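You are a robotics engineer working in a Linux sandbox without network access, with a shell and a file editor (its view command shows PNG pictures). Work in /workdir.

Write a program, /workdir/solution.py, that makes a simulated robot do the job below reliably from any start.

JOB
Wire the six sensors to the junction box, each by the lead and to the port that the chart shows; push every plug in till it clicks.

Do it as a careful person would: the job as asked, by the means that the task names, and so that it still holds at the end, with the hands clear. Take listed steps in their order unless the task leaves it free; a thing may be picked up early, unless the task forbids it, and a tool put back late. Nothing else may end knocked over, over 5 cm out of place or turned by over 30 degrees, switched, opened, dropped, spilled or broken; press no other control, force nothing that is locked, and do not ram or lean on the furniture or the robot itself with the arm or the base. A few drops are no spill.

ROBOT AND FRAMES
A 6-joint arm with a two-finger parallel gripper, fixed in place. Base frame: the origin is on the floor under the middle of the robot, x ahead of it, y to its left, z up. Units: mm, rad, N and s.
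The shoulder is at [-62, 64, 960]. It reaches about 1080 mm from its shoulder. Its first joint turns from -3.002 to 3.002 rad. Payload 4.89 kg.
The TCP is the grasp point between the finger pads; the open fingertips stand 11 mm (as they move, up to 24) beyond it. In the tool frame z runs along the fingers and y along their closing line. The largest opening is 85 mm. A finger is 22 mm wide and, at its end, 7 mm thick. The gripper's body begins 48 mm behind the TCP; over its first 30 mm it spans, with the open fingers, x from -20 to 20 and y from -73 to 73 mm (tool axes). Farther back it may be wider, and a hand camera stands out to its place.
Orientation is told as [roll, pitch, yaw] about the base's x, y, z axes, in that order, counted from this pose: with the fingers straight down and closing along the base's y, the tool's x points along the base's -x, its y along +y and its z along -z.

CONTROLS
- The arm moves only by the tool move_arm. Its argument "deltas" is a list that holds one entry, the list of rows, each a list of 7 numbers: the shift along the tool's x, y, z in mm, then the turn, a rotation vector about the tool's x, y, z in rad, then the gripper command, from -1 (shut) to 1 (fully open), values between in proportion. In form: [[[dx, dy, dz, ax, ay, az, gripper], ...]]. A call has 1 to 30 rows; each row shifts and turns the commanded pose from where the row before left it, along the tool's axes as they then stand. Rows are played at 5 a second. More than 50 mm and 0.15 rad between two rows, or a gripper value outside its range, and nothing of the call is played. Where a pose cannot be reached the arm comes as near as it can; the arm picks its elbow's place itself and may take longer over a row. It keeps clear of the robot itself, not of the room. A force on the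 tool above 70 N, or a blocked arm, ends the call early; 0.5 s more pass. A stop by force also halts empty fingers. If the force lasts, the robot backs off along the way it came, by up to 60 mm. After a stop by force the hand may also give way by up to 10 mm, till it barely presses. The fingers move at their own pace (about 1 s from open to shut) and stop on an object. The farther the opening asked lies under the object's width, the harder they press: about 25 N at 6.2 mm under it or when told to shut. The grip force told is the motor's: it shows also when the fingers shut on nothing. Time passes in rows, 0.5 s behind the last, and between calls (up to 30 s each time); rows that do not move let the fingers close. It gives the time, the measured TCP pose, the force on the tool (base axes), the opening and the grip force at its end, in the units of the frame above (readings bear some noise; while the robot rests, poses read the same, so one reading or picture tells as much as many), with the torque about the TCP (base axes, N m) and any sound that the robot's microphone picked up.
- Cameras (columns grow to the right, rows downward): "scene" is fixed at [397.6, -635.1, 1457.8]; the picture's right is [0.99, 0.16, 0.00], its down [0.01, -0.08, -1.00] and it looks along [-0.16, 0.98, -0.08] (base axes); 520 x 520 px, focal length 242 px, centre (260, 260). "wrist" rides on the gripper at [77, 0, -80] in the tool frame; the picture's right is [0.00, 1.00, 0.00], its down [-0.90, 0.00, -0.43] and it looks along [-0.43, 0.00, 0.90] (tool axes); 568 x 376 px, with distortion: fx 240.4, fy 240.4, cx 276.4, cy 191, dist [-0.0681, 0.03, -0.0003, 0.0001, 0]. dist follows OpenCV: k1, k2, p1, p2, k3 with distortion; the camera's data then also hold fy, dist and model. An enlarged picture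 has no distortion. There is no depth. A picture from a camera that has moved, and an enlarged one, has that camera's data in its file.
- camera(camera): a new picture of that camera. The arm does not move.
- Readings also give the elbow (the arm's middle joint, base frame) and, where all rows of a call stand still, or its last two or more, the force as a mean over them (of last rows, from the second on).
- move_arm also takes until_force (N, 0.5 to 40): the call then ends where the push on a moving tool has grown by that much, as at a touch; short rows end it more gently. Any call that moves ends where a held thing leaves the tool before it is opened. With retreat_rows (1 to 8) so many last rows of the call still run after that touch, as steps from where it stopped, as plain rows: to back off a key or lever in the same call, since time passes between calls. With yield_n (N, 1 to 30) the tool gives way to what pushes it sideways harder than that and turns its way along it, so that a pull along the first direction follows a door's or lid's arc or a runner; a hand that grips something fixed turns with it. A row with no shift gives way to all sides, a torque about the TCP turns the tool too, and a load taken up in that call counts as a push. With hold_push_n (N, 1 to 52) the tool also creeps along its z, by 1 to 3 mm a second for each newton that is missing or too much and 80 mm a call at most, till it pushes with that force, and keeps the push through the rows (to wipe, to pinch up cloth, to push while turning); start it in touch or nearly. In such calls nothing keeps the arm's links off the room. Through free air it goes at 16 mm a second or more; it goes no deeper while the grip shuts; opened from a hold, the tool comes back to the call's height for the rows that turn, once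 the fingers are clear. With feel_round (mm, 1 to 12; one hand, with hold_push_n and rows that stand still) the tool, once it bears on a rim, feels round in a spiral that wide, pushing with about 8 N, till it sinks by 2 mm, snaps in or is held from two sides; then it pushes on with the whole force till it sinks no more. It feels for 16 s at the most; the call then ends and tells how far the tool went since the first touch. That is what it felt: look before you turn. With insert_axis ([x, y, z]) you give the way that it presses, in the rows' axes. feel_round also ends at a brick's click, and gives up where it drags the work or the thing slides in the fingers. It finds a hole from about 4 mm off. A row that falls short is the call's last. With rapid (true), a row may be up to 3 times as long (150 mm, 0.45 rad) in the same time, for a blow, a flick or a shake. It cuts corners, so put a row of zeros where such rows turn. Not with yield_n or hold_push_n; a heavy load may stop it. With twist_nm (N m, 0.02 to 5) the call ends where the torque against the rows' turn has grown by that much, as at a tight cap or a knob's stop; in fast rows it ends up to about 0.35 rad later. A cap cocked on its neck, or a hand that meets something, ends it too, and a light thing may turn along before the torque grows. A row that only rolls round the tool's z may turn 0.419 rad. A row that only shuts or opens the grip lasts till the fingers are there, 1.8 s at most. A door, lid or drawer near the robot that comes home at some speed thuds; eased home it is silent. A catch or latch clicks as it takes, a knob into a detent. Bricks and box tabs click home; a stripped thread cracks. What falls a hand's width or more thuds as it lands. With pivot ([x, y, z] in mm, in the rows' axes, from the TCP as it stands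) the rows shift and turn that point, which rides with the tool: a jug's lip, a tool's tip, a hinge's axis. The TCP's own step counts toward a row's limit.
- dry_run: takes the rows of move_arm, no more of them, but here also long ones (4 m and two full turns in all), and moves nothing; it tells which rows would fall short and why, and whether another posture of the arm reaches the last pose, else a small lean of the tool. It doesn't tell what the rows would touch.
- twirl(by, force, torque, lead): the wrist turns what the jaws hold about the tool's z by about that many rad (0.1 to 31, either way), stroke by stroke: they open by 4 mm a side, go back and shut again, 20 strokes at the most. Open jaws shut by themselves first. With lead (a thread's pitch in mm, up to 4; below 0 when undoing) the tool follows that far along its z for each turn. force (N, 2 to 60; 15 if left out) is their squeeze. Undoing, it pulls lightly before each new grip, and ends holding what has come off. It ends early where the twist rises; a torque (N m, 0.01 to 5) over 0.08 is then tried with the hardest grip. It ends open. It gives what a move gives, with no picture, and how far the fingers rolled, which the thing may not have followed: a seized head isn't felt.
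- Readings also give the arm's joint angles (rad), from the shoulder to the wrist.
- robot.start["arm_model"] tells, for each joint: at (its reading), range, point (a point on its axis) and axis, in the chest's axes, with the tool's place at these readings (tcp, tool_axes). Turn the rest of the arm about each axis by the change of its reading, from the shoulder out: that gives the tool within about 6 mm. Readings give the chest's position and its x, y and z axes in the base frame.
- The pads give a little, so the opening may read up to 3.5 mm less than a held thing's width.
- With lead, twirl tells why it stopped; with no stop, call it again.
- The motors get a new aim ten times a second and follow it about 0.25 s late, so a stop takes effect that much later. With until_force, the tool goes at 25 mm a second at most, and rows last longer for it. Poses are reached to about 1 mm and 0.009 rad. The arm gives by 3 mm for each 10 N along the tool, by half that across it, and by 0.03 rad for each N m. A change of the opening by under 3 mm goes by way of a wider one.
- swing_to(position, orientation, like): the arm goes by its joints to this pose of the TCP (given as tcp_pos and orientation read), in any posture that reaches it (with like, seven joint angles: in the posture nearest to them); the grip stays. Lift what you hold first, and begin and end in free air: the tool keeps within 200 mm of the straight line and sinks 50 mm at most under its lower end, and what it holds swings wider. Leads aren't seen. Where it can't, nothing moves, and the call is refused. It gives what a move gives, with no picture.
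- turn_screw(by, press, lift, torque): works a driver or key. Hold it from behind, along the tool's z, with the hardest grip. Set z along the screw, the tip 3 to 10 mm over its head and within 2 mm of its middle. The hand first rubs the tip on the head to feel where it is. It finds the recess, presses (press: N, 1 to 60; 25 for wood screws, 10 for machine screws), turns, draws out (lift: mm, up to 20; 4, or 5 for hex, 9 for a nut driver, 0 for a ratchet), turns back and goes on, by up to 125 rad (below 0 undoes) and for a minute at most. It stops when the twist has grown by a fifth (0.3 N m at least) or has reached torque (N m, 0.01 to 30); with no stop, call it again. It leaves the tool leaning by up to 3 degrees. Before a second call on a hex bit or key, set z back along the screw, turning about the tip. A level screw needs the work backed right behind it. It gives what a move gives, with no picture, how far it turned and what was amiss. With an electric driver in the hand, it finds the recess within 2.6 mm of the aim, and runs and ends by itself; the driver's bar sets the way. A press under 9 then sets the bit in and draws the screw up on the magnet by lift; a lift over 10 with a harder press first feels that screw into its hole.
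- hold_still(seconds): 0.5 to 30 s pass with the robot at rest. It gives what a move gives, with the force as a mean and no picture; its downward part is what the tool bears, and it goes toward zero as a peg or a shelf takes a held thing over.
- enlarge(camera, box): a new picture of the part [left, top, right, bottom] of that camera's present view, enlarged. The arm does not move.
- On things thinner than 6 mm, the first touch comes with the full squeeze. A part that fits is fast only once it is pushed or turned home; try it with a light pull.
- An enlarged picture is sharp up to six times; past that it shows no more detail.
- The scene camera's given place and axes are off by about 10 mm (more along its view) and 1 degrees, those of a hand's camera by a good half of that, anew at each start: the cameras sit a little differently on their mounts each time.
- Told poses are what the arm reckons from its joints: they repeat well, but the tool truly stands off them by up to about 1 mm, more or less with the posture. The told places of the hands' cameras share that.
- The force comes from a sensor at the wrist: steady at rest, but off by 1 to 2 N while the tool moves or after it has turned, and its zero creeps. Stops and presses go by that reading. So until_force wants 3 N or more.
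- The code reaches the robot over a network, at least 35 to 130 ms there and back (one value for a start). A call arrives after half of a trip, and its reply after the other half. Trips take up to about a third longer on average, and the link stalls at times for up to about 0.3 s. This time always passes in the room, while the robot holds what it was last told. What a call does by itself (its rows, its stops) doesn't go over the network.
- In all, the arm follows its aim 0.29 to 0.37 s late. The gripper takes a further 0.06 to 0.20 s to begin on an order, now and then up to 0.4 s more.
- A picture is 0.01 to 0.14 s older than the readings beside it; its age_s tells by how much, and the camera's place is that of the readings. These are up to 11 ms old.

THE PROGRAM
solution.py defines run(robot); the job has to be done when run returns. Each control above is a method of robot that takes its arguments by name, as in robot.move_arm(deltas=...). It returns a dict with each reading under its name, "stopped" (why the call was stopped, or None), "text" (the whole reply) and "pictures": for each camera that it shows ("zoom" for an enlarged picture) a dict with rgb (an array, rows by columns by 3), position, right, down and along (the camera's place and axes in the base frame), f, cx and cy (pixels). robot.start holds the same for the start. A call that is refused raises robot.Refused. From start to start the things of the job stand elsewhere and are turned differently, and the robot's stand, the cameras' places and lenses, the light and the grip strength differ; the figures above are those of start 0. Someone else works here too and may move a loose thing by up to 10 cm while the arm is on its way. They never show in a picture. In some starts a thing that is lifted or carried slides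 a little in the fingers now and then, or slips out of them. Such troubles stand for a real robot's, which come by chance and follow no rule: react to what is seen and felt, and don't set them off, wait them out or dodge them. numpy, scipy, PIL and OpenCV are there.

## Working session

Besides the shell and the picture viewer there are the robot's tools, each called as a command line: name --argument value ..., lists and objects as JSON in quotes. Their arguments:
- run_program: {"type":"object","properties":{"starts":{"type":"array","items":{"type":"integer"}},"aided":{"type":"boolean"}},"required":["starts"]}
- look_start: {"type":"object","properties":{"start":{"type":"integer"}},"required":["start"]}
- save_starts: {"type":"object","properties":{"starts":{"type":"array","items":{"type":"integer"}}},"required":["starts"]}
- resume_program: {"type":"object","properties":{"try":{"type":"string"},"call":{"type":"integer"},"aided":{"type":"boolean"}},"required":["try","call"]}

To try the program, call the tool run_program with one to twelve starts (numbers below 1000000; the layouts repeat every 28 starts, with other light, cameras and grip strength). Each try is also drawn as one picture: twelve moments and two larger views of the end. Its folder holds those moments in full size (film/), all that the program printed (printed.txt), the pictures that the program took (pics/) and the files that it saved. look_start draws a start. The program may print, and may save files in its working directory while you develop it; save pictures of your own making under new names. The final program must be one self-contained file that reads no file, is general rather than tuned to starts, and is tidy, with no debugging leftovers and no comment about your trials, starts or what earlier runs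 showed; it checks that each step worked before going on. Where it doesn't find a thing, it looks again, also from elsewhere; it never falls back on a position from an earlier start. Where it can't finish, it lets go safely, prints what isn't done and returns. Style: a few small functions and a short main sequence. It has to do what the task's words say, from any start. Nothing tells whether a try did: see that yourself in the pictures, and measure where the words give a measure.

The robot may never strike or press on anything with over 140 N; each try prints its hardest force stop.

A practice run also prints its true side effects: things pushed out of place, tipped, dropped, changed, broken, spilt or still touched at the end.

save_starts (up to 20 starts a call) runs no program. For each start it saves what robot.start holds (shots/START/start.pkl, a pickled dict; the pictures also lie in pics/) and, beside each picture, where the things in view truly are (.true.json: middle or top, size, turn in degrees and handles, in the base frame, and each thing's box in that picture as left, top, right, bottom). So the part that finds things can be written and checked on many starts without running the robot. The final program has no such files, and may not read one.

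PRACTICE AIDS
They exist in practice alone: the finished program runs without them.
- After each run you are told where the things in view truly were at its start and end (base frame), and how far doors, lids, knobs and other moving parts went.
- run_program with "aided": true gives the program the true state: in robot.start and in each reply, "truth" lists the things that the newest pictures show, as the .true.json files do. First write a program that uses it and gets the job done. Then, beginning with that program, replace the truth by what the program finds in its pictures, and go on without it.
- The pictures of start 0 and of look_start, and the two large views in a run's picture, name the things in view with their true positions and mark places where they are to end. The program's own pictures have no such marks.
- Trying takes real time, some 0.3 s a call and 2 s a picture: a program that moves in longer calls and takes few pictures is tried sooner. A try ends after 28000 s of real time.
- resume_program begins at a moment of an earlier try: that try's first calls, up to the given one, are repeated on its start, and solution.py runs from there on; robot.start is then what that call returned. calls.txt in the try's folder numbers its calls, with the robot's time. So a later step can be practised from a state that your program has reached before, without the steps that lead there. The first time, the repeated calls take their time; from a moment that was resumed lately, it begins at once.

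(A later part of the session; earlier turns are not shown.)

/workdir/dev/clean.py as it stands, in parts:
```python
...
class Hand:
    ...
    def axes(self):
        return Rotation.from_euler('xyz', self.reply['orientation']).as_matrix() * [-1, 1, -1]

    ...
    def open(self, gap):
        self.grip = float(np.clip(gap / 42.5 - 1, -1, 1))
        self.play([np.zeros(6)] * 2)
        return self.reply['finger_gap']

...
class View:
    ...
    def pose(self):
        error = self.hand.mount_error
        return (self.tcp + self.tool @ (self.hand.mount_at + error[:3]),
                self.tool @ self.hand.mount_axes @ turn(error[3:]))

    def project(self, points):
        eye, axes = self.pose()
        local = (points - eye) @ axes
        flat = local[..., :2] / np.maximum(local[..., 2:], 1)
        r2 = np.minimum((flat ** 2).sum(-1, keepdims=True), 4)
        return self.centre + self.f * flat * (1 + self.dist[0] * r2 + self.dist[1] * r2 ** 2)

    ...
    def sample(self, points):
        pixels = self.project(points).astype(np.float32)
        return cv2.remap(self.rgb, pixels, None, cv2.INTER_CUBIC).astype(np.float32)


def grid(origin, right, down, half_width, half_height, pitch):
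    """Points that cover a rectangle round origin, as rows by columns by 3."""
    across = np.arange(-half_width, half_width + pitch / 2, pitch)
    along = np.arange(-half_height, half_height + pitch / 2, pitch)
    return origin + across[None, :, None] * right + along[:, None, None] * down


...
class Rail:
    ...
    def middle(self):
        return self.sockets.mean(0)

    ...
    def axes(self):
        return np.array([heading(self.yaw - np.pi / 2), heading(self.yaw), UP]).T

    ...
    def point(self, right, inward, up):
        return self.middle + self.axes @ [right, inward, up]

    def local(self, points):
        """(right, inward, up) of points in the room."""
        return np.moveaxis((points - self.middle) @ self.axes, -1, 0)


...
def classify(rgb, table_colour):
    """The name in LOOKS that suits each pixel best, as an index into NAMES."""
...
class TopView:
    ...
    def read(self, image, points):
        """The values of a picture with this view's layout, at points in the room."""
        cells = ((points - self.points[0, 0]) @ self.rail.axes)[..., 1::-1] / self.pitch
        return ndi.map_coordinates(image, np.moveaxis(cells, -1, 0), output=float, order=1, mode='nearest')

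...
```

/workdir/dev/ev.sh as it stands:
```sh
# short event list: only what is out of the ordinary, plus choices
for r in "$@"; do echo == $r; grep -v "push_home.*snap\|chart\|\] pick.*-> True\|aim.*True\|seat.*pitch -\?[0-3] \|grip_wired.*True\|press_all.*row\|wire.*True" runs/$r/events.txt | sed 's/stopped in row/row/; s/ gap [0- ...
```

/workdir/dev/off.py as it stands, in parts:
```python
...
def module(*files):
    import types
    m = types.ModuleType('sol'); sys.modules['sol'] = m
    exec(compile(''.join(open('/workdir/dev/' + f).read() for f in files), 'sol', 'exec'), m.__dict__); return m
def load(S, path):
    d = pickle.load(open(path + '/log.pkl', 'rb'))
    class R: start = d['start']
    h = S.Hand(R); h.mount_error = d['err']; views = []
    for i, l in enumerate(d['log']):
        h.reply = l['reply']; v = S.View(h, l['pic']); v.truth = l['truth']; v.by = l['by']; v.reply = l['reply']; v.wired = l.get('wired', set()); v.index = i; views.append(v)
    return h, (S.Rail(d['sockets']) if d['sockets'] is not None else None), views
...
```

run_program --starts '[146,62,151,39,94,64]'

```text
start 146: the program ran to its end; ended at 1029 s after 415 calls; force stops 0; side effects: none; picture: runs/025_start146/film.png
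truly, at the start (base frame, mm): red sensor lead middle [687.0, 434.0, 744.0]; red sensor plug middle [825.0, 431.0, 747.0], turned -84.0 degrees; red sensor plug middle [804.0, 477.0, 747.0], turned 100.0 degrees; yellow sensor lead middle [301.0, 542.0, 743.0]; yellow sensor plug middle [429.0, 573.0, 747.0], turned -65.0 degrees; yellow sensor plug middle [408.0, 619.0, 747.0], turned -66.0 degrees; blue sensor lead middle [114.0, 475.0, 743.0]; blue sensor plug middle [237.0, 430.0, 747.0], turned 81.0 degrees; blue sensor plug middle [245.0, 479.0, 747.0], turned 82.0 degrees; green sensor lead middle [166.0, 642.0, 743.0]; green sensor plug middle [44.0, 596.0, 747.0], turned -79.0 degrees; green sensor plug middle [35.0, 645.0, 747.0], turned -79.0 degrees; white sensor lead middle [531.0, 460.0, 745.0]; white sensor plug middle [401.0, 447.0, 747.0], turned 89.0 degrees; white sensor plug middle [403.0, 476.0, 747.0], turned 90.0 degrees; purple sensor lead middle [721.0, 562.0, 743.0]
truly, at the end (base frame, mm): red sensor lead middle [264.0, 562.0, 761.0]; red sensor plug middle [400.0, 666.0, 785.0], turned -179.0 degrees; red sensor plug middle [125.0, 666.0, 785.0], turned -172.0 degrees; yellow sensor lead middle [253.0, 544.0, 757.0]; yellow sensor plug middle [320.0, 666.0, 785.0], turned -26.0 degrees; yellow sensor plug middle [185.0, 666.0, 785.0], turned -179.0 degrees; blue sensor lead middle [347.0, 554.0, 767.0]; blue sensor plug middle [245.0, 666.0, 785.0], turned -161.0 degrees; blue sensor plug middle [440.0, 666.0, 785.0], turned -180.0 degrees; green sensor lead middle [479.0, 553.0, 762.0]; green sensor plug middle [360.0, 666.0, 785.0], turned 176.0 degrees; green sensor plug middle [595.0, 666.0, 785.0], turned 178.0 degrees;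 white sensor lead middle [583.0, 568.0, 774.0]; white sensor plug middle [655.0, 666.0, 785.0], turned -180.0 degrees; white sensor plug middle [520.0, 666.0, 785.0], turned 7.0 degrees; purple sensor lead middle [597.0, 555.0, 759.0]
wired 12 steps 12 drag 0 fail 0 unplug 0 feel 0 pops 0 thuds 0

start 62: the program ran to its end; ended at 1416 s after 565 calls; force stops 0; side effects: none; picture: runs/025_start62/film.png
truly, at the start (base frame, mm): red sensor lead middle [687.0, 434.0, 744.0]; red sensor plug middle [825.0, 431.0, 747.0], turned -84.0 degrees; red sensor plug middle [804.0, 477.0, 747.0], turned 100.0 degrees; yellow sensor lead middle [301.0, 542.0, 743.0]; yellow sensor plug middle [429.0, 573.0, 747.0], turned -65.0 degrees; yellow sensor plug middle [408.0, 619.0, 747.0], turned -66.0 degrees; blue sensor lead middle [114.0, 475.0, 743.0]; green sensor lead middle [166.0, 642.0, 743.0]; white sensor lead middle [531.0, 460.0, 745.0]; white sensor plug middle [401.0, 447.0, 747.0], turned 89.0 degrees; white sensor plug middle [403.0, 476.0, 747.0], turned 90.0 degrees; purple sensor lead middle [721.0, 562.0, 743.0]; purple sensor plug middle [594.0, 595.0, 747.0], turned -116.0 degrees; purple sensor plug middle [615.0, 640.0, 747.0], turned -116.0 degrees
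truly, at the end (base frame, mm): red sensor lead middle [264.0, 562.0, 762.0]; red sensor plug middle [400.0, 666.0, 785.0], turned -180.0 degrees; red sensor plug middle [125.0, 666.0, 785.0], turned 175.0 degrees; yellow sensor lead middle [253.0, 544.0, 758.0]; yellow sensor plug middle [320.0, 666.0, 785.0], turned 144.0 degrees; yellow sensor plug middle [185.0, 666.0, 785.0], turned 177.0 degrees; blue sensor lead middle [348.0, 548.0, 762.0]; blue sensor plug middle [440.0, 666.0, 785.0], turned 174.0 degrees; blue sensor plug middle [245.0, 666.0, 785.0], turned 177.0 degrees; green sensor lead middle [474.0, 554.0, 762.0]; green sensor plug middle [360.0, 666.0, 785.0], turned -146.0 degrees; green sensor plug middle [595.0, 666.0, 785.0], turned -179.0 degrees; white sensor lead middle [594.0, 548.0, 775.0]; white sensor plug middle [520.0, 666.0, 785.0], turned 0.0 degrees; white sensor plug middle [655.0, 666.0, 785.0], turned 57.0 degrees; purple sensor lead middle [599.0, 554.0, 760.0]
wired 12 steps 21 drag 3 fail 4 unplug 2 feel 0 pops 2 thuds 0

start 151: the program ran to its end; ended at 1150 s after 441 calls; force stops 0; side effects: none; picture: runs/025_start151/film.png
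truly, at the start (base frame, mm): red sensor lead middle [703.0, 459.0, 743.0]; red sensor plug middle [836.0, 421.0, 747.0], turned 85.0 degrees; red sensor plug middle [822.0, 467.0, 747.0], turned 20.0 degrees; yellow sensor lead middle [319.0, 519.0, 743.0]; yellow sensor plug middle [449.0, 541.0, 747.0], turned 111.0 degrees; yellow sensor plug middle [432.0, 588.0, 747.0], turned -69.0 degrees; blue sensor lead middle [51.0, 391.0, 743.0]; blue sensor plug middle [183.0, 385.0, 747.0], turned 99.0 degrees; blue sensor plug middle [175.0, 434.0, 747.0], turned 100.0 degrees; green sensor lead middle [177.0, 565.0, 743.0]; green sensor plug middle [46.0, 555.0, 747.0], turned -97.0 degrees; green sensor plug middle [51.0, 605.0, 747.0], turned -97.0 degrees; white sensor lead middle [445.0, 506.0, 745.0]; white sensor plug middle [318.0, 514.0, 747.0], turned -97.0 degrees; white sensor plug middle [325.0, 566.0, 747.0], turned -97.0 degrees; purple sensor lead middle [690.0, 522.0, 744.0]
truly, at the end (base frame, mm): red sensor lead middle [212.0, 510.0, 765.0]; red sensor plug middle [350.0, 616.0, 785.0], turned 108.0 degrees; red sensor plug middle [75.0, 616.0, 785.0], turned 179.0 degrees; yellow sensor lead middle [208.0, 494.0, 759.0]; yellow sensor plug middle [270.0, 616.0, 785.0], turned 110.0 degrees; yellow sensor plug middle [135.0, 616.0, 785.0], turned 179.0 degrees; blue sensor lead middle [290.0, 500.0, 757.0]; blue sensor plug middle [390.0, 616.0, 785.0], turned 165.0 degrees; blue sensor plug middle [195.0, 616.0, 785.0], turned 169.0 degrees; green sensor lead middle [426.0, 504.0, 761.0]; green sensor plug middle [310.0, 616.0, 785.0], turned -37.0 degrees; green sensor plug middle [545.0, 616.0, 785.0], turned -8.0 degrees; white sensor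 lead middle [539.0, 510.0, 760.0]; white sensor plug middle [605.0, 616.0, 785.0], turned -164.0 degrees; white sensor plug middle [470.0, 616.0, 785.0], turned 180.0 degrees; purple sensor lead middle [548.0, 504.0, 762.0]
wired 12 steps 13 drag 1 fail 0 unplug 0 feel 0 pops 0 thuds 0

start 39: the program ran to its end; ended at 1226 s after 493 calls; force stops 0; side effects: none; picture: runs/025_start39/film.png
truly, at the start (base frame, mm): red sensor lead middle [703.0, 459.0, 743.0]; red sensor plug middle [836.0, 421.0, 747.0], turned 85.0 degrees; red sensor plug middle [822.0, 467.0, 747.0], turned 20.0 degrees; yellow sensor lead middle [319.0, 519.0, 743.0]; yellow sensor plug middle [449.0, 541.0, 747.0], turned 111.0 degrees; yellow sensor plug middle [432.0, 588.0, 747.0], turned -69.0 degrees; blue sensor lead middle [51.0, 391.0, 743.0]; blue sensor plug middle [183.0, 385.0, 747.0], turned 99.0 degrees; blue sensor plug middle [175.0, 434.0, 747.0], turned 100.0 degrees; green sensor lead middle [177.0, 565.0, 743.0]; green sensor plug middle [46.0, 555.0, 747.0], turned -97.0 degrees; green sensor plug middle [51.0, 605.0, 747.0], turned -97.0 degrees; white sensor lead middle [445.0, 506.0, 745.0]; white sensor plug middle [318.0, 514.0, 747.0], turned -97.0 degrees; white sensor plug middle [325.0, 566.0, 747.0], turned -97.0 degrees; purple sensor lead middle [690.0, 522.0, 744.0]
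truly, at the end (base frame, mm): red sensor lead middle [213.0, 510.0, 766.0]; red sensor plug middle [350.0, 616.0, 785.0], turned 57.0 degrees; red sensor plug middle [75.0, 616.0, 785.0], turned 178.0 degrees; yellow sensor lead middle [209.0, 494.0, 759.0]; yellow sensor plug middle [270.0, 616.0, 785.0], turned 156.0 degrees; yellow sensor plug middle [135.0, 616.0, 785.0], turned 180.0 degrees; blue sensor lead middle [290.0, 499.0, 758.0]; blue sensor plug middle [390.0, 616.0, 785.0], turned 13.0 degrees; blue sensor plug middle [195.0, 616.0, 785.0], turned 120.0 degrees; green sensor lead middle [425.0, 504.0, 761.0]; green sensor plug middle [310.0, 616.0, 785.0], turned -107.0 degrees; green sensor plug middle [545.0, 616.0, 785.0], turned -180.0 degrees; white sensor lead middle [542.0, 506.0, 760.0]; white sensor plug middle [605.0, 616.0, 785.0], turned -17.0 degrees; white sensor plug middle [470.0, 616.0, 785.0], turned -179.0 degrees; purple sensor lead middle [547.0, 513.0, 773.0]
wired 12 steps 17 drag 3 fail 2 unplug 0 feel 0 pops 0 thuds 0

start 94: the program ran to its end; ended at 1161 s after 451 calls; force stops 0; side effects: none; picture: runs/025_start94/film.png
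truly, at the start (base frame, mm): red sensor lead middle [622.0, 500.0, 747.0]; red sensor plug middle [737.0, 516.0, 747.0], turned 88.0 degrees; red sensor plug middle [739.0, 565.0, 747.0], turned 96.0 degrees; yellow sensor lead middle [301.0, 484.0, 743.0]; yellow sensor plug middle [436.0, 484.0, 747.0], turned -66.0 degrees; yellow sensor plug middle [415.0, 530.0, 747.0], turned -66.0 degrees; blue sensor lead middle [114.0, 407.0, 743.0]; blue sensor plug middle [245.0, 402.0, 747.0], turned 99.0 degrees; blue sensor plug middle [238.0, 451.0, 747.0], turned -82.0 degrees; green sensor lead middle [260.0, 588.0, 743.0]; green sensor plug middle [132.0, 559.0, 747.0], turned -89.0 degrees; green sensor plug middle [131.0, 609.0, 747.0], turned -89.0 degrees; white sensor lead middle [461.0, 457.0, 743.0]; white sensor plug middle [347.0, 392.0, 747.0], turned -72.0 degrees; white sensor plug middle [331.0, 439.0, 747.0], turned -71.0 degrees; purple sensor lead middle [701.0, 513.0, 743.0]
truly, at the end (base frame, mm): red sensor lead middle [259.0, 515.0, 764.0]; red sensor plug middle [125.0, 616.0, 785.0], turned -2.0 degrees; red sensor plug middle [400.0, 616.0, 785.0], turned -15.0 degrees; yellow sensor lead middle [247.0, 495.0, 758.0]; yellow sensor plug middle [320.0, 616.0, 785.0], turned 81.0 degrees; yellow sensor plug middle [185.0, 616.0, 785.0], turned 179.0 degrees; blue sensor lead middle [341.0, 499.0, 757.0]; blue sensor plug middle [440.0, 616.0, 785.0], turned -5.0 degrees; blue sensor plug middle [245.0, 616.0, 785.0], turned -39.0 degrees; green sensor lead middle [475.0, 504.0, 763.0]; green sensor plug middle [360.0, 616.0, 785.0], turned -5.0 degrees; green sensor plug middle [595.0, 616.0, 785.0], turned -179.0 degrees; white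 sensor lead middle [589.0, 493.0, 761.0]; white sensor plug middle [520.0, 616.0, 785.0], turned -4.0 degrees; white sensor plug middle [655.0, 616.0, 785.0], turned -75.0 degrees; purple sensor lead middle [590.0, 505.0, 762.0]
wired 12 steps 14 drag 2 fail 0 unplug 0 feel 0 pops 0 thuds 1

start 64: the program ran to its end; ended at 1222 s after 468 calls; force stops 0; side effects: none; picture: runs/025_start64/film.png
truly, at the start (base frame, mm): red sensor lead middle [709.0, 464.0, 741.0]; red sensor plug middle [839.0, 483.0, 747.0], turned -69.0 degrees; red sensor plug middle [822.0, 530.0, 747.0], turned -70.0 degrees; yellow sensor lead middle [390.0, 659.0, 743.0]; yellow sensor plug middle [509.0, 602.0, 747.0], turned 77.0 degrees; yellow sensor plug middle [521.0, 650.0, 747.0], turned -105.0 degrees; blue sensor lead middle [137.0, 501.0, 743.0]; blue sensor plug middle [268.0, 491.0, 747.0], turned 97.0 degrees; blue sensor plug middle [262.0, 541.0, 747.0], turned 98.0 degrees; green sensor lead middle [213.0, 669.0, 743.0]; green sensor plug middle [97.0, 650.0, 747.0], turned -72.0 degrees; green sensor plug middle [82.0, 697.0, 747.0], turned -72.0 degrees; white sensor lead middle [512.0, 571.0, 743.0]; white sensor plug middle [406.0, 515.0, 747.0], turned -55.0 degrees; white sensor plug middle [377.0, 556.0, 747.0], turned -55.0 degrees; purple sensor lead middle [749.0, 642.0, 743.0]
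truly, at the end (base frame, mm): red sensor lead middle [313.0, 613.0, 759.0]; red sensor plug middle [450.0, 716.0, 785.0], turned 1.0 degrees; red sensor plug middle [175.0, 716.0, 785.0], turned 3.0 degrees; yellow sensor lead middle [298.0, 595.0, 764.0]; yellow sensor plug middle [235.0, 716.0, 785.0], turned 173.0 degrees; yellow sensor plug middle [370.0, 716.0, 785.0], turned 152.0 degrees; blue sensor lead middle [392.0, 613.0, 763.0]; blue sensor plug middle [295.0, 716.0, 785.0], turned 15.0 degrees; blue sensor plug middle [490.0, 716.0, 785.0], turned -180.0 degrees; green sensor lead middle [516.0, 605.0, 764.0]; green sensor plug middle [410.0, 716.0, 785.0], turned -139.0 degrees; green sensor plug middle [645.0, 716.0, 785.0], turned 179.0 degrees; white sensor lead middle [640.0, 621.0, 767.0]; white sensor plug middle [570.0, 716.0, 785.0], turned -179.0 degrees; purple sensor lead middle [646.0, 611.0, 763.0]; purple sensor plug middle [530.0, 716.0, 785.0], turned 180.0 degrees
wired 12 steps 14 drag 1 fail 1 unplug 0 feel 1 pops 0 thuds 0
```

```bash
cd /workdir && cat dev/dbg.py && sh dev/ev.sh 025_start62 025_start39 025_start94 2>&1 | cut -c1-200 | head -150
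```

```text
# ---- dev logging
import pickle, inspect
np.set_printoptions(precision=1, suppress=True, linewidth=170)
LOG, STATE, EVENTS = [], {}, []
def note(*a):
    EVENTS.append('[v%d t%.0f] ' % (len(LOG), STATE['hand'].reply['time_s']) + ' '.join(str(x) for x in a))
    open('events.txt', 'a').write(EVENTS[-1] + '\n')
_look = Hand.look
def _logged(self, box=None, *a, **k):
    r0 = self.robot
    class Spy:
        def camera(s, **k): s.r = r0.camera(**k); return s.r
        def enlarge(s, **k): s.r = r0.enlarge(**k); return s.r
    spy = self.robot = Spy()
    try: v = _look(self, box, *a, **k)
    finally: self.robot = r0
    LOG.append(dict(pic=list(spy.r['pictures'].values())[0], reply={k: x for k, x in self.reply.items() if k not in ('truth', 'pictures')}, truth=spy.r.get('truth'), by=[f.function for f in inspect.stack()[1:4]], box=box, wired=set(STATE['job'].wired) if 'job' in STATE else set()))
    if spy.r.get('heard'): note('HEARD in look', spy.r['heard'])
    v.index = len(LOG) - 1
    return v
Hand.look = _logged
def loc(p): return ((p - STATE['rail'].middle) @ STATE['rail'].axes).round(1) if 'rail' in STATE else p
def short(x):
    if isinstance(x, Plug): return '%s%s/%d s%.2f' % ('%+d' % x.side, loc(x.at)[:2].round(), np.degrees(wrap(x.yaw - STATE['rail'].yaw)), x.score)
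    if isinstance(x, (TopView, View, Hand, Rail)): return '.'
    if isinstance(x, tuple): return ' '.join(short(y) for y in x)
    if isinstance(x, np.ndarray) and x.shape == (3,): return str(loc(x)[:2].round())
    if isinstance(x, float): return '%.2f' % x
    return str(x)
_play = Hand.play
def _play2(self, rows, **o):
    n = len(self.heard); ok = _play(self, rows, **o); r = self.reply
    if 'until_force' in o and ok: STATE['F'] = max(STATE.get('F', 0), np.linalg.norm(r['wrist_force']))
    if not ok or len(self.heard) > n or 'feel_round' in o:
        by = [f.function for f in inspect.stack()[1:5] if f.function not in ('go', 'shift', '<genexpr>', 'w')][0]
        F = np.array(r['wrist_force']) @ STATE['rail'].axes if 'rail' in STATE else r['wrist_force']
        note('    ', by, loc(self.at), 'F', F, 'gap', r['finger_gap'], self.heard[n:], str(r['stopped'])[:60].replace('the force on the tool changed by as', 'F'), 'FEEL ' + r['text'][r['text'].find('the tool went'):][:200].replace('\n', ' ') if 'feel_round' in o else '')
    return ok
Hand.play = _play2
def spy_on(cls, name):
    f = getattr(cls, name)
    def w(self, *a, **k):
        if cls is Job: STATE['job'] = self
        r = f(self, *a, **k); note(name, short(a), '->', short(r), 'gap', STATE['hand'].reply['finger_gap'], 'Fmax %.1f' % STATE.pop('F', 0)); return r
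    setattr(cls, name, w)
for name in SPIED if 'SPIED' in globals() else ('choose', 'pick', 'unplug', 'wire', 'drag', 'aim', 'grip_wired'):
    spy_on(Job, name)
_init = Hand.__init__
def _init2(self, robot):
    _init(self, robot); STATE['hand'] = self
Hand.__init__ = _init2
_find = find_rail
def find_rail(hand):
    STATE['rail'] = _find(hand); return STATE['rail']
_rows = chart_rows
def chart_rows(*a):
    r = _rows(*a); note('chart', round(r[0], 2), {c: tuple(map(int, v)) for c, v in r[1].items()}); return r
_seat = seat_in_hand
def seat_in_hand(v):
    r = _seat(v); note('seat', r[0], 'pitch %.0f clear %.2f' % (np.degrees(r[1]), r[2])); return r
_carry = Job.carry
def _carry2(self, places):
    if len(places) > 2: note('plan', short(places[1] - 70 * self.inward))
    return _carry(self, places)
Job.carry = _carry2
_run = run
def run(robot):
    try:
        _run(robot)
        if 'job' in STATE: STATE['job'].survey()
    finally:
        h = STATE['hand']
        open('events.txt', 'w').write('\n'.join(EVENTS) + '\n')
        cnt = lambda s: sum(s in e for e in EVENTS)
        print('wired', len(STATE['job'].wired) if 'job' in STATE else None, 'steps', cnt('choose'), 'drag', cnt('] drag'), 'fail', cnt('-> False'), 'unplug', cnt('] unplug'), 'feel', cnt('FEEL'), 'pops', h.heard.count('pop'), 'thuds', h.heard.count('thud'))
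        pickle.dump(dict(log=LOG, start={k: v for k, v in robot.start.items()}, err=h.mount_error, sockets=STATE['rail'].sockets if 'rail' in STATE else None), open('log.pkl', 'wb'))
== 025_start62
[v16 t41] yellow +1[ 7. -109.]/-64 s1.06
[v17 t58] plan [-255. -133.]
[v22 t135] yellow +0[-215. -137.]/42 s1.17
[v28 t182] red -1[ 384. -205.]/-81 s1.15
[v29 t199] plan [ 64. -112.]
[v34 t282] red +0[ 21. -112.]/-75 s1.08
[v40 t329] purple -1[173. -87.]/64 s1.16
[v41 t345] plan [ 215. -162.]
[v46 t412] purple +0[ 174. -180.]/-79 s1.13
[v52 t464] white None
[v53 t478] reach_down [ 88. -249.4 -20.6] F [-0.3 0.1 0.3] gap 14.4 row 14: F much 
[v53 t490] drag white -> True gap 3.2 Fmax 1.4
[v57 t500] blue +1[-183. -252.]/-99 s1.13
[v58 t514] plan [-202. -115.]
[v63 t587] blue +0[-170. -92.]/38 s1.19
[v69 t627] green -1[-376. -86.]/101 s1.19
[v70 t643] plan [ 190. -123.]
[v75 t733] green +0[ 132. -187.]/-85 s1.16
[v76 t740] pick +0[ 132. -187.]/-85 s1.16 0.00 -> False
[v80 t750] green +0[ 132. -187.]/-85 s1.17
[v81 t758] pick +0[ 132. -187.]/-85 s1.17 0.00 -> False
[v85 t768] green None
[v85 t783] unplug [-59.6 -71.5 18.8] F [-0.4 0.6 0. ] gap 13.1 pop None 
[v85 t783] unplug 4 0.00 -> True gap 13.1 Fmax 0.7
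[v85 t783] plan [ 192. -124.]
[v90 t858] green +0[ 150. -171.]/-90 s0.85
[v91 t865] pick +0[ 150. -171.]/-90 s0.85 0.00 -> False
[v95 t875] green +0[ 150. -171.]/-90 s0.84
[v96 t884] pick +0[ 150. -171.]/-90 s0.84 0.00 -> False
[v100 t894] green None
[v100 t910] unplug [-60. -70.2 18.2] F [ 0.5 0.5 -0.2] gap 13.1 pop None 
[v100 t910] unplug 4 0.00 -> True gap 13.1 Fmax 0.7
[v100 t910] plan [ 190. -123.]
[v105 t984] green +0[ 138. -154.]/-89 s1.16
[v107 t1013] seat [-0.2 0.2 19.1] pitch -10 clear 1.98
[v111 t1031] white None
[v112 t1044] reach_down [ 128.6 -199.4 -20.7] F [-0.3 0.3 -0.1] gap 13.6 row 14: F much 
[v112 t1056] drag white -> True gap 2.9 Fmax 0.9
[v116 t1066] white None
[v117 t1080] reach_down [ 199.9 -217.1 -20.6] F [0.5 0.1 0.6] gap 14.1 row 14: F much 
[v117 t1091] drag white -> True gap 2.9 Fmax 0.9
[v121 t1101] white +1[ 146. -164.]/58 s1.17
[v122 t1115] plan [ -97. -161.]
[v127 t1196] white +0[ -56. -162.]/83 s1.08
[v129 t1228] seat [-0. 0.2 16. ] pitch -5 clear 2.29
== 025_start39
[v16 t40] white -1[ -50. -119.]/83 s1.09
[v17 t56] plan [ 75. -187.]
[v22 t127] white +0[ 100. -198.]/118 s1.19
[v28 t177] blue -1[-194. -198.]/-82 s1.13
[v29 t193] plan [ 109. -194.]
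[v34 t274] blue +0[ 79. -183.]/-73 s1.05
[v40 t322] yellow +1[ 78. -91.]/-70 s1.08
[v41 t338] plan [-459. -159.]
[v46 t431] yellow +0[-431. -145.]/79 s1.14
[v52 t483] green -1[-325. -78.]/83 s1.16
[v53 t497] plan [ 102. -180.]
[v58 t580] green +0[ 82. -177.]/-58 s1.11
[v64 t626] red +1[ 468. -211.]/-94 s1.12
[v65 t642] plan [-380. -159.]
[v70 t743] red +0[-338. -144.]/68 s1.15
[v76 t786] purple None
[v77 t798] reach_down [ 232. -148.9 -20.8] F [-0.3 -0. -0.2] gap 14.4 row 14: F much 
[v77 t812] drag purple -> True gap 1.9 Fmax 0.7
[v81 t821] purple None
[v82 t846] drag purple -> True gap 3.3 Fmax 2.0
[v86 t855] purple +1[ 378. -126.]/-109 s0.74
[v87 t863] pick +1[ 378. -126.]/-109 s0.74 0.00 -> False
[v91 t874] purple +1[ 379. -126.]/-109 s0.75
[v92 t882] pick +1[ 379. -126.]/-109 s0.75 0.00 -> False
[v96 t893] purple None
[v97 t917] drag purple -> True gap 2.2 Fmax 1.8
[v101 t926] purple -1[ 331. -131.]/65 s1.15
[v102 t940] plan [ 302. -168.]
[v107 t1010] purple +0[ 223. -209.]/-97 s1.14
== 025_start94
[v16 t40] green None
[v17 t57] reach_down [-151.2 -75.1 -20.3] F [ 0.4 -0.5 0.4] gap 14.0 row 14: F much 
[v17 t67] drag green -> True gap 3.2 Fmax 2.4
[v21 t78] purple -1[ 149. -118.]/80 s1.01
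[v22 t94] plan [ 301. -200.]
[v22 t113] carry [ 153.1 -120.7 441.1] F [ 0. -0.3 -0.8] gap 13.6 thud None 
[v27 t165] purple +0[ 230. -232.]/-109 s1.19
[v33 t218] white +1[ -88. -194.]/105 s1.07
[v34 t235] plan [ 25. -200.]
[v39 t308] white +0[ 51. -191.]/66 s1.16
[v45 t356] red None
[v46 t384] drag red -> True gap 2.3 Fmax 2.9
[v50 t394] blue -1[-182. -182.]/-83 s1.17
[v51 t409] plan [ 95. -200.]
[v56 t488] blue +0[ 64. -186.]/-69 s1.11
[v62 t536] yellow +1[ 15. -148.]/-66 s1.09
[v63 t550] plan [-459. -159.]
[v68 t640] yellow +0[-438. -151.]/92 s1.20
[v74 t692] green -1[-285. -93.]/67 s1.21
[v75 t706] plan [ 96. -200.]
[v80 t786] green +0[ 74. -196.]/-67 s1.12
[v86 t834] red +1[ 327. -114.]/87 s1.14
[v87 t848] plan [-380. -159.]
[v92 t946] red +0[-359. -149.]/102 s1.19
```

View /workdir/runs/025_start62/film.png

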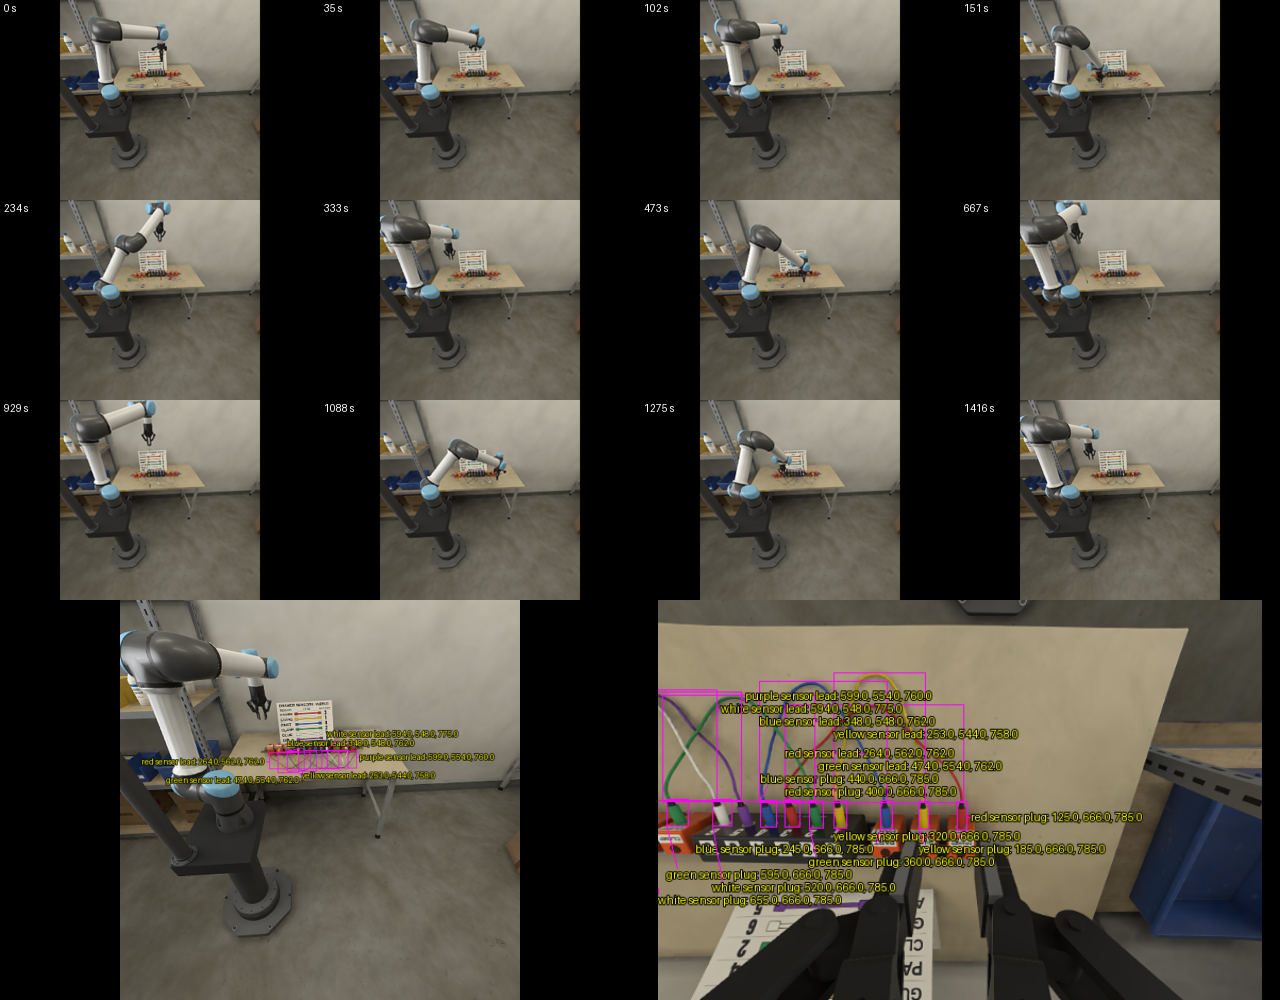

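```bash
cd /workdir && cat dev/near.py; python dev/near.py 3 025_start62:75 025_start62:90 025_start39:86 025_start39:91; cp o.png o_near.png; cat dev/first.py; python dev/first.py 2 1 025_start62:75 025_start62:90 025_start39:76 025_start39:86
```

```text
# usage: near.py cols run:v ... near views (photo | classes), with plugs and clutter
import sys; sys.path.insert(0,'dev')
from off import *
import cv2
S = module('clean.py'); cols = int(sys.argv[1]); ims = []; C = {}
for a in sys.argv[2:]:
    r, v = a.split(':')
    if r not in C: C[r] = load(S, 'runs/' + r)
    h, rail, V = C[r]; V = V[int(v) - 1]
    T = S.TopView([V], rail, V.tcp, (70, 70), .5)
    P = [p for c in ['red','yellow','blue','green','white','purple'] for p in T.plugs(c)]
    print(a, [(p.colour, round(p.score, 2), round(float(T.clutter(p)), 2), round(float(np.linalg.norm((p.at - V.tcp)[:2])))) for p in P], 'median', np.median(V.rgb.reshape(-1, 3), 0))
    im = np.hstack([np.clip(V.sample(T.points), 0, 255).astype(np.uint8)[::-1, :, ::-1], draw(S, T, P)]); im = cv2.resize(im, None, fx=.8, fy=.8, interpolation=cv2.INTER_AREA)
    cv2.putText(im, a[4:], (4, 16), 0, .5, (0,255,255), 1); ims.append(im)
while len(ims) % cols: ims.append(ims[0]*0)
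cv2.imwrite('o.png', np.vstack([np.hstack(ims[i:i+cols]) for i in range(0, len(ims), cols)]))
025_start62:75 [] median [156. 136. 105.]
025_start62:90 [] median [149. 130. 100.]
025_start39:86 [] median [234. 203. 161.]
025_start39:91 [] median [241. 209. 167.]
# usage: first.py cols scale run[:v] ...  renders the survey that ends at view v (default 16)
import sys; sys.path.insert(0,'dev')
from off import *
import cv2
S = module('clean.py'); ims = []; cols, sc = int(sys.argv[1]), float(sys.argv[2])
for a in sys.argv[3:]:
    r, e = (a.split(':') + [16])[:2]; e = int(e)
    h, rail, V = load(S, 'runs/' + r)
    P = S.grid(np.r_[rail.point(0,-130,0)[:2], rail.table+7], rail.axes[:,0], -rail.axes[:,1], 560, 190, 1/sc)
    im = np.zeros(P.shape, np.uint8); near = np.full(P.shape[:2], 1e9)
    for v in V[e-(3 if r[:3] == '007' else 4):e]:
        px = v.project(P); ok = (px > 1).all(-1) & (px < np.array(v.rgb.shape[1::-1]) - 2).all(-1)
        d = np.linalg.norm(P - v.pose()[0], axis=-1); b = ok & (d < near)
        im[b] = np.clip(v.sample(P), 0, 255)[b]; near[b] = d[b]
    im = im[..., ::-1].copy(); cv2.putText(im, a, (4, 16), 0, .6, (0,255,255), 2); ims.append(im)
while len(ims) % cols: ims.append(ims[0]*0)
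cv2.imwrite('o.png', np.vstack([np.hstack(ims[i:i+cols]) for i in range(0, len(ims), cols)]))
```

```bash
cd /workdir && python dev/first.py 2 0.7 025_start62:75 025_start62:90 025_start39:76 025_start39:86; cp o.png o_first.png; python dev/near.py 2 025_start62:76 025_start62:91 025_start39:87 025_start39:92
```

```text
025_start62:76 [] median [168. 148. 114.]
025_start62:91 [] median [151. 134. 103.]
025_start39:87 [('purple', np.float64(1.18), 6.5, 35), ('purple', np.float64(1.17), 5.42, 40)] median [230. 200. 161.]
025_start39:92 [('purple', np.float64(1.19), 6.5, 36), ('purple', np.float64(1.17), 5.22, 42)] median [249. 216. 173.]
```

View /workdir/o.png

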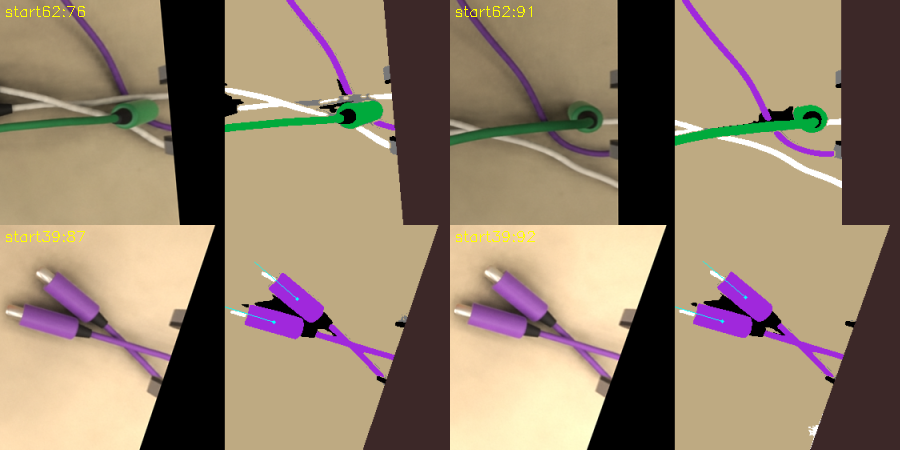

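View /workdir/o_first.png

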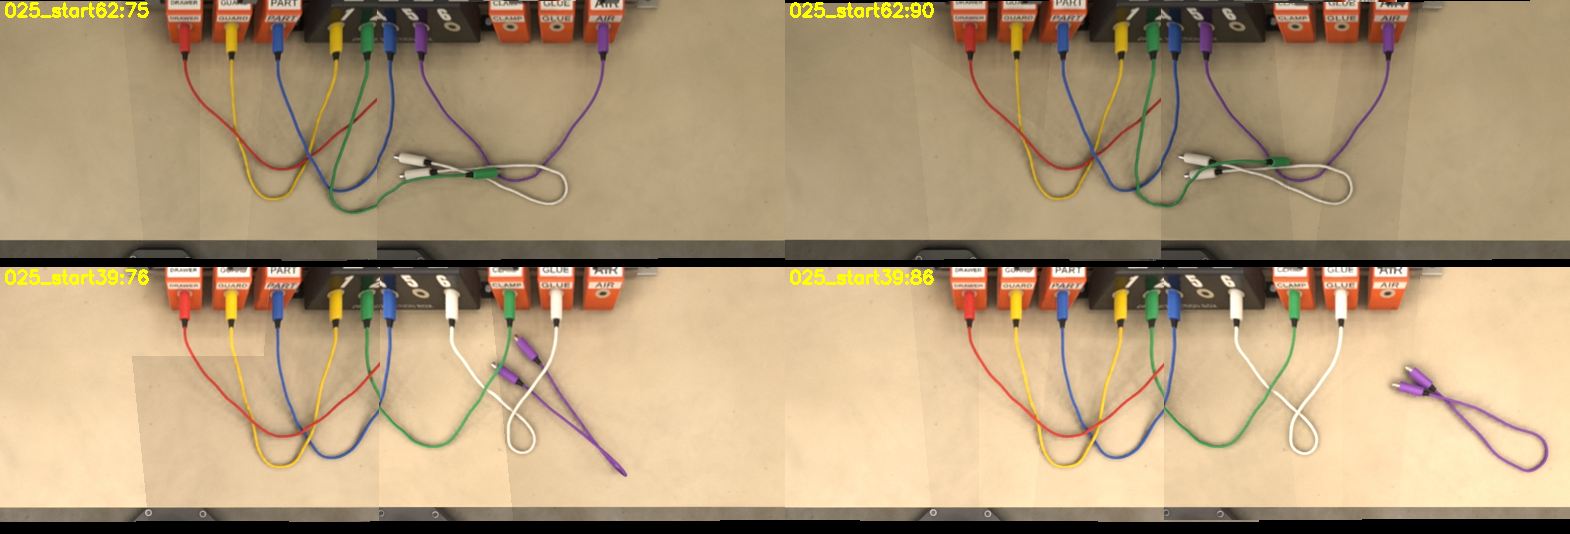

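```bash
cd /workdir && cat dev/off.py; cat dev/mk.sh; cat > dev/c12.py <<'E'
import sys, glob, os; sys.path.insert(0,'dev')
from off import *
S = module('clean.py'); seen = set()
for r in sorted(glob.glob('runs/0*_start*'), reverse=True):
    n = int(r.split('start')[1]) % 28
    if n in seen or not os.path.exists(r + '/log.pkl') or r[5:8] < '014': continue
    try: h, rail, V = load(S, r)
    except Exception as e: continue
    if len(V) < 16: continue
    seen.add(n)
    P = S.grid(np.r_[rail.point(0,-130,0)[:2], rail.table], rail.axes[:,0], -rail.axes[:,1], 760, 230, 2)
    im = np.zeros(P.shape); near = np.full(P.shape[:2], 1e9)
    for v in V[12:16]:
        px = v.project(P); ok = (px > 1).all(-1) & (px < np.array(v.rgb.shape[1::-1]) - 2).all(-1)
        d = np.linalg.norm(P - v.pose()[0], axis=-1); b = ok & (d < near)
        im[b] = v.sample(P)[b]; near[b] = d[b]
    R, I, _ = rail.local(P)
    warm = (im[..., 0] - im[..., 2]) / (im.sum(-1) + 1); ref = np.median(warm[(abs(R) < 400) & (I < -50) & (I > -250)]); T = warm > .65 * ref
    rows = T[:, abs(R[0]) < 450].mean(1) > .5; cols = T[(I[:, 0] < -100) & (I[:, 0] > -260)].mean(0) > .5
    S_ = (near < 1e9)[(I[:, 0] < -100) & (I[:, 0] > -260)].mean(0) > .5
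    print(n, r, 'front', I[rows, 0].min().round(), 'sides', R[0, cols].min().round(), R[0, cols].max().round(), 'seen', R[0, S_].min().round(), R[0, S_].max().round(), 'yaw %.3f' % rail.yaw, rail.middle.round())
E
python dev/c12.py | sort -n
```

```text
import pickle, sys, importlib.util, numpy as np, glob
np.set_printoptions(precision=2, suppress=True, linewidth=170)
def module(*files):
    import types
    m = types.ModuleType('sol'); sys.modules['sol'] = m
    exec(compile(''.join(open('/workdir/dev/' + f).read() for f in files), 'sol', 'exec'), m.__dict__); return m
def load(S, path):
    d = pickle.load(open(path + '/log.pkl', 'rb'))
    class R: start = d['start']
    h = S.Hand(R); h.mount_error = d['err']; views = []
    for i, l in enumerate(d['log']):
        h.reply = l['reply']; v = S.View(h, l['pic']); v.truth = l['truth']; v.by = l['by']; v.reply = l['reply']; v.wired = l.get('wired', set()); v.index = i; views.append(v)
    return h, (S.Rail(d['sockets']) if d['sockets'] is not None else None), views
PAL = np.array([(220,30,30),(240,220,0),(30,60,255),(0,170,60),(160,40,220),(255,255,255),(255,130,0),(120,120,120),(0,0,0),(190,170,130),(60,40,40)],np.uint8)
def draw(S, T, plugs=(), sc=1):
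    import cv2
    im = cv2.resize(PAL[T.kinds], None, fx=sc, fy=sc, interpolation=cv2.INTER_NEAREST)
    def px(p): return tuple((((p - T.points[0,0]) @ T.rail.axes)[:2] / T.pitch * sc + sc/2).astype(int).tolist())
    for p in plugs:
        cv2.line(im, px(p.at), px(p.at + 35 * S.heading(p.yaw)), (0,255,255), 1); cv2.circle(im, px(p.at), 2, (0,255,255), -1)
    return im[::-1, :, ::-1].copy()
cd /workdir; cat dev/p1.py dev/p2.py dev/p3.py dev/p5.py dev/p4.py > dev/clean.py; cat dev/clean.py dev/dbg.py > solution.py; python -m pyflakes dev/clean.py 2>/dev/null; python -c "import solution"
10 runs/025_start94 front -284.0 sides -618.0 700.0 seen -740.0 714.0 yaw 1.570 [420. 633. 785.]Traceback (most recent call last):
  File "/workdir/dev/c12.py", line 21, in <module>
    print(n, r, 'front', I[rows, 0].min().round(), 'sides', R[0, cols].min().round(), R[0, cols].max().round(), 'seen', R[0, S_].min().round(), R[0, S_].max().round(), 'yaw %.3f' % rail.yaw, rail.middle.round())
                                                            ~~~~~~~~~~~~~~^^
    return umr_minimum(a, axis, None, out, keepdims, initial, where)
ValueError: zero-size array to reduction operation minimum which has no identity
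```

```bash
cd /workdir && python - <<'E'
s = open('dev/c12.py').read()
s = s.replace("for v in V[12:16]:", "for v in [v for v in V if 'survey' in v.by][:4]:").replace("I[rows, 0].min()", "I[rows, 0].min(initial=0)").replace("R[0, cols].min()", "R[0, cols].min(initial=0)").replace("R[0, cols].max()", "R[0, cols].max(initial=0)")
s = s.replace("warm = (im[..., 0] - im[..., 2]) / (im.sum(-1) + 1); ref = np.median(warm[(abs(R) < 400) & (I < -50) & (I > -250)]); T = warm > .65 * ref", "ref = np.median(im[(abs(R) < 400) & (I < -50) & (I > -250)], 0); T = S.classify(np.float32(im), ref) == 9")
open('dev/c12.py','w').write(s)
E
python dev/c12.py | sort -n
```

```text
0 runs/016_start0 front -284.0 sides -600.0 696.0 seen -760.0 712.0 yaw 1.573 [318. 733. 786.]
1 runs/017_start29 front -284.0 sides -598.0 704.0 seen -760.0 726.0 yaw 1.570 [371. 683. 785.]
2 runs/022_start58 front -284.0 sides -598.0 692.0 seen -760.0 718.0 yaw 1.571 [421. 684. 786.]
3 runs/022_start143 front -284.0 sides -600.0 674.0 seen -756.0 710.0 yaw 1.571 [420. 633. 785.]
4 runs/022_start60 front -284.0 sides -596.0 684.0 seen -748.0 698.0 yaw 1.571 [370. 733. 785.]
5 runs/015_start5 front -284.0 sides -598.0 644.0 seen -748.0 722.0 yaw 1.572 [320. 733. 785.]
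6 runs/025_start62 front -284.0 sides -600.0 680.0 seen -754.0 714.0 yaw 1.570 [421. 683. 785.]
7 runs/018_start35 front -284.0 sides -598.0 672.0 seen -746.0 700.0 yaw 1.569 [371. 683. 785.]
8 runs/025_start64 front -284.0 sides -598.0 630.0 seen -734.0 674.0 yaw 1.572 [470. 733. 785.]
9 runs/022_start121 front -284.0 sides -598.0 658.0 seen -760.0 708.0 yaw 1.572 [320. 682. 784.]
10 runs/025_start94 front -284.0 sides -596.0 678.0 seen -740.0 714.0 yaw 1.570 [420. 633. 785.]
11 runs/025_start39 front -284.0 sides -600.0 698.0 seen -744.0 708.0 yaw 1.570 [370. 633. 785.]
12 runs/022_start152 front -284.0 sides -600.0 680.0 seen -748.0 704.0 yaw 1.570 [370. 733. 785.]
13 runs/022_start97 front -286.0 sides -620.0 680.0 seen -760.0 718.0 yaw 1.571 [419. 683. 785.]
```

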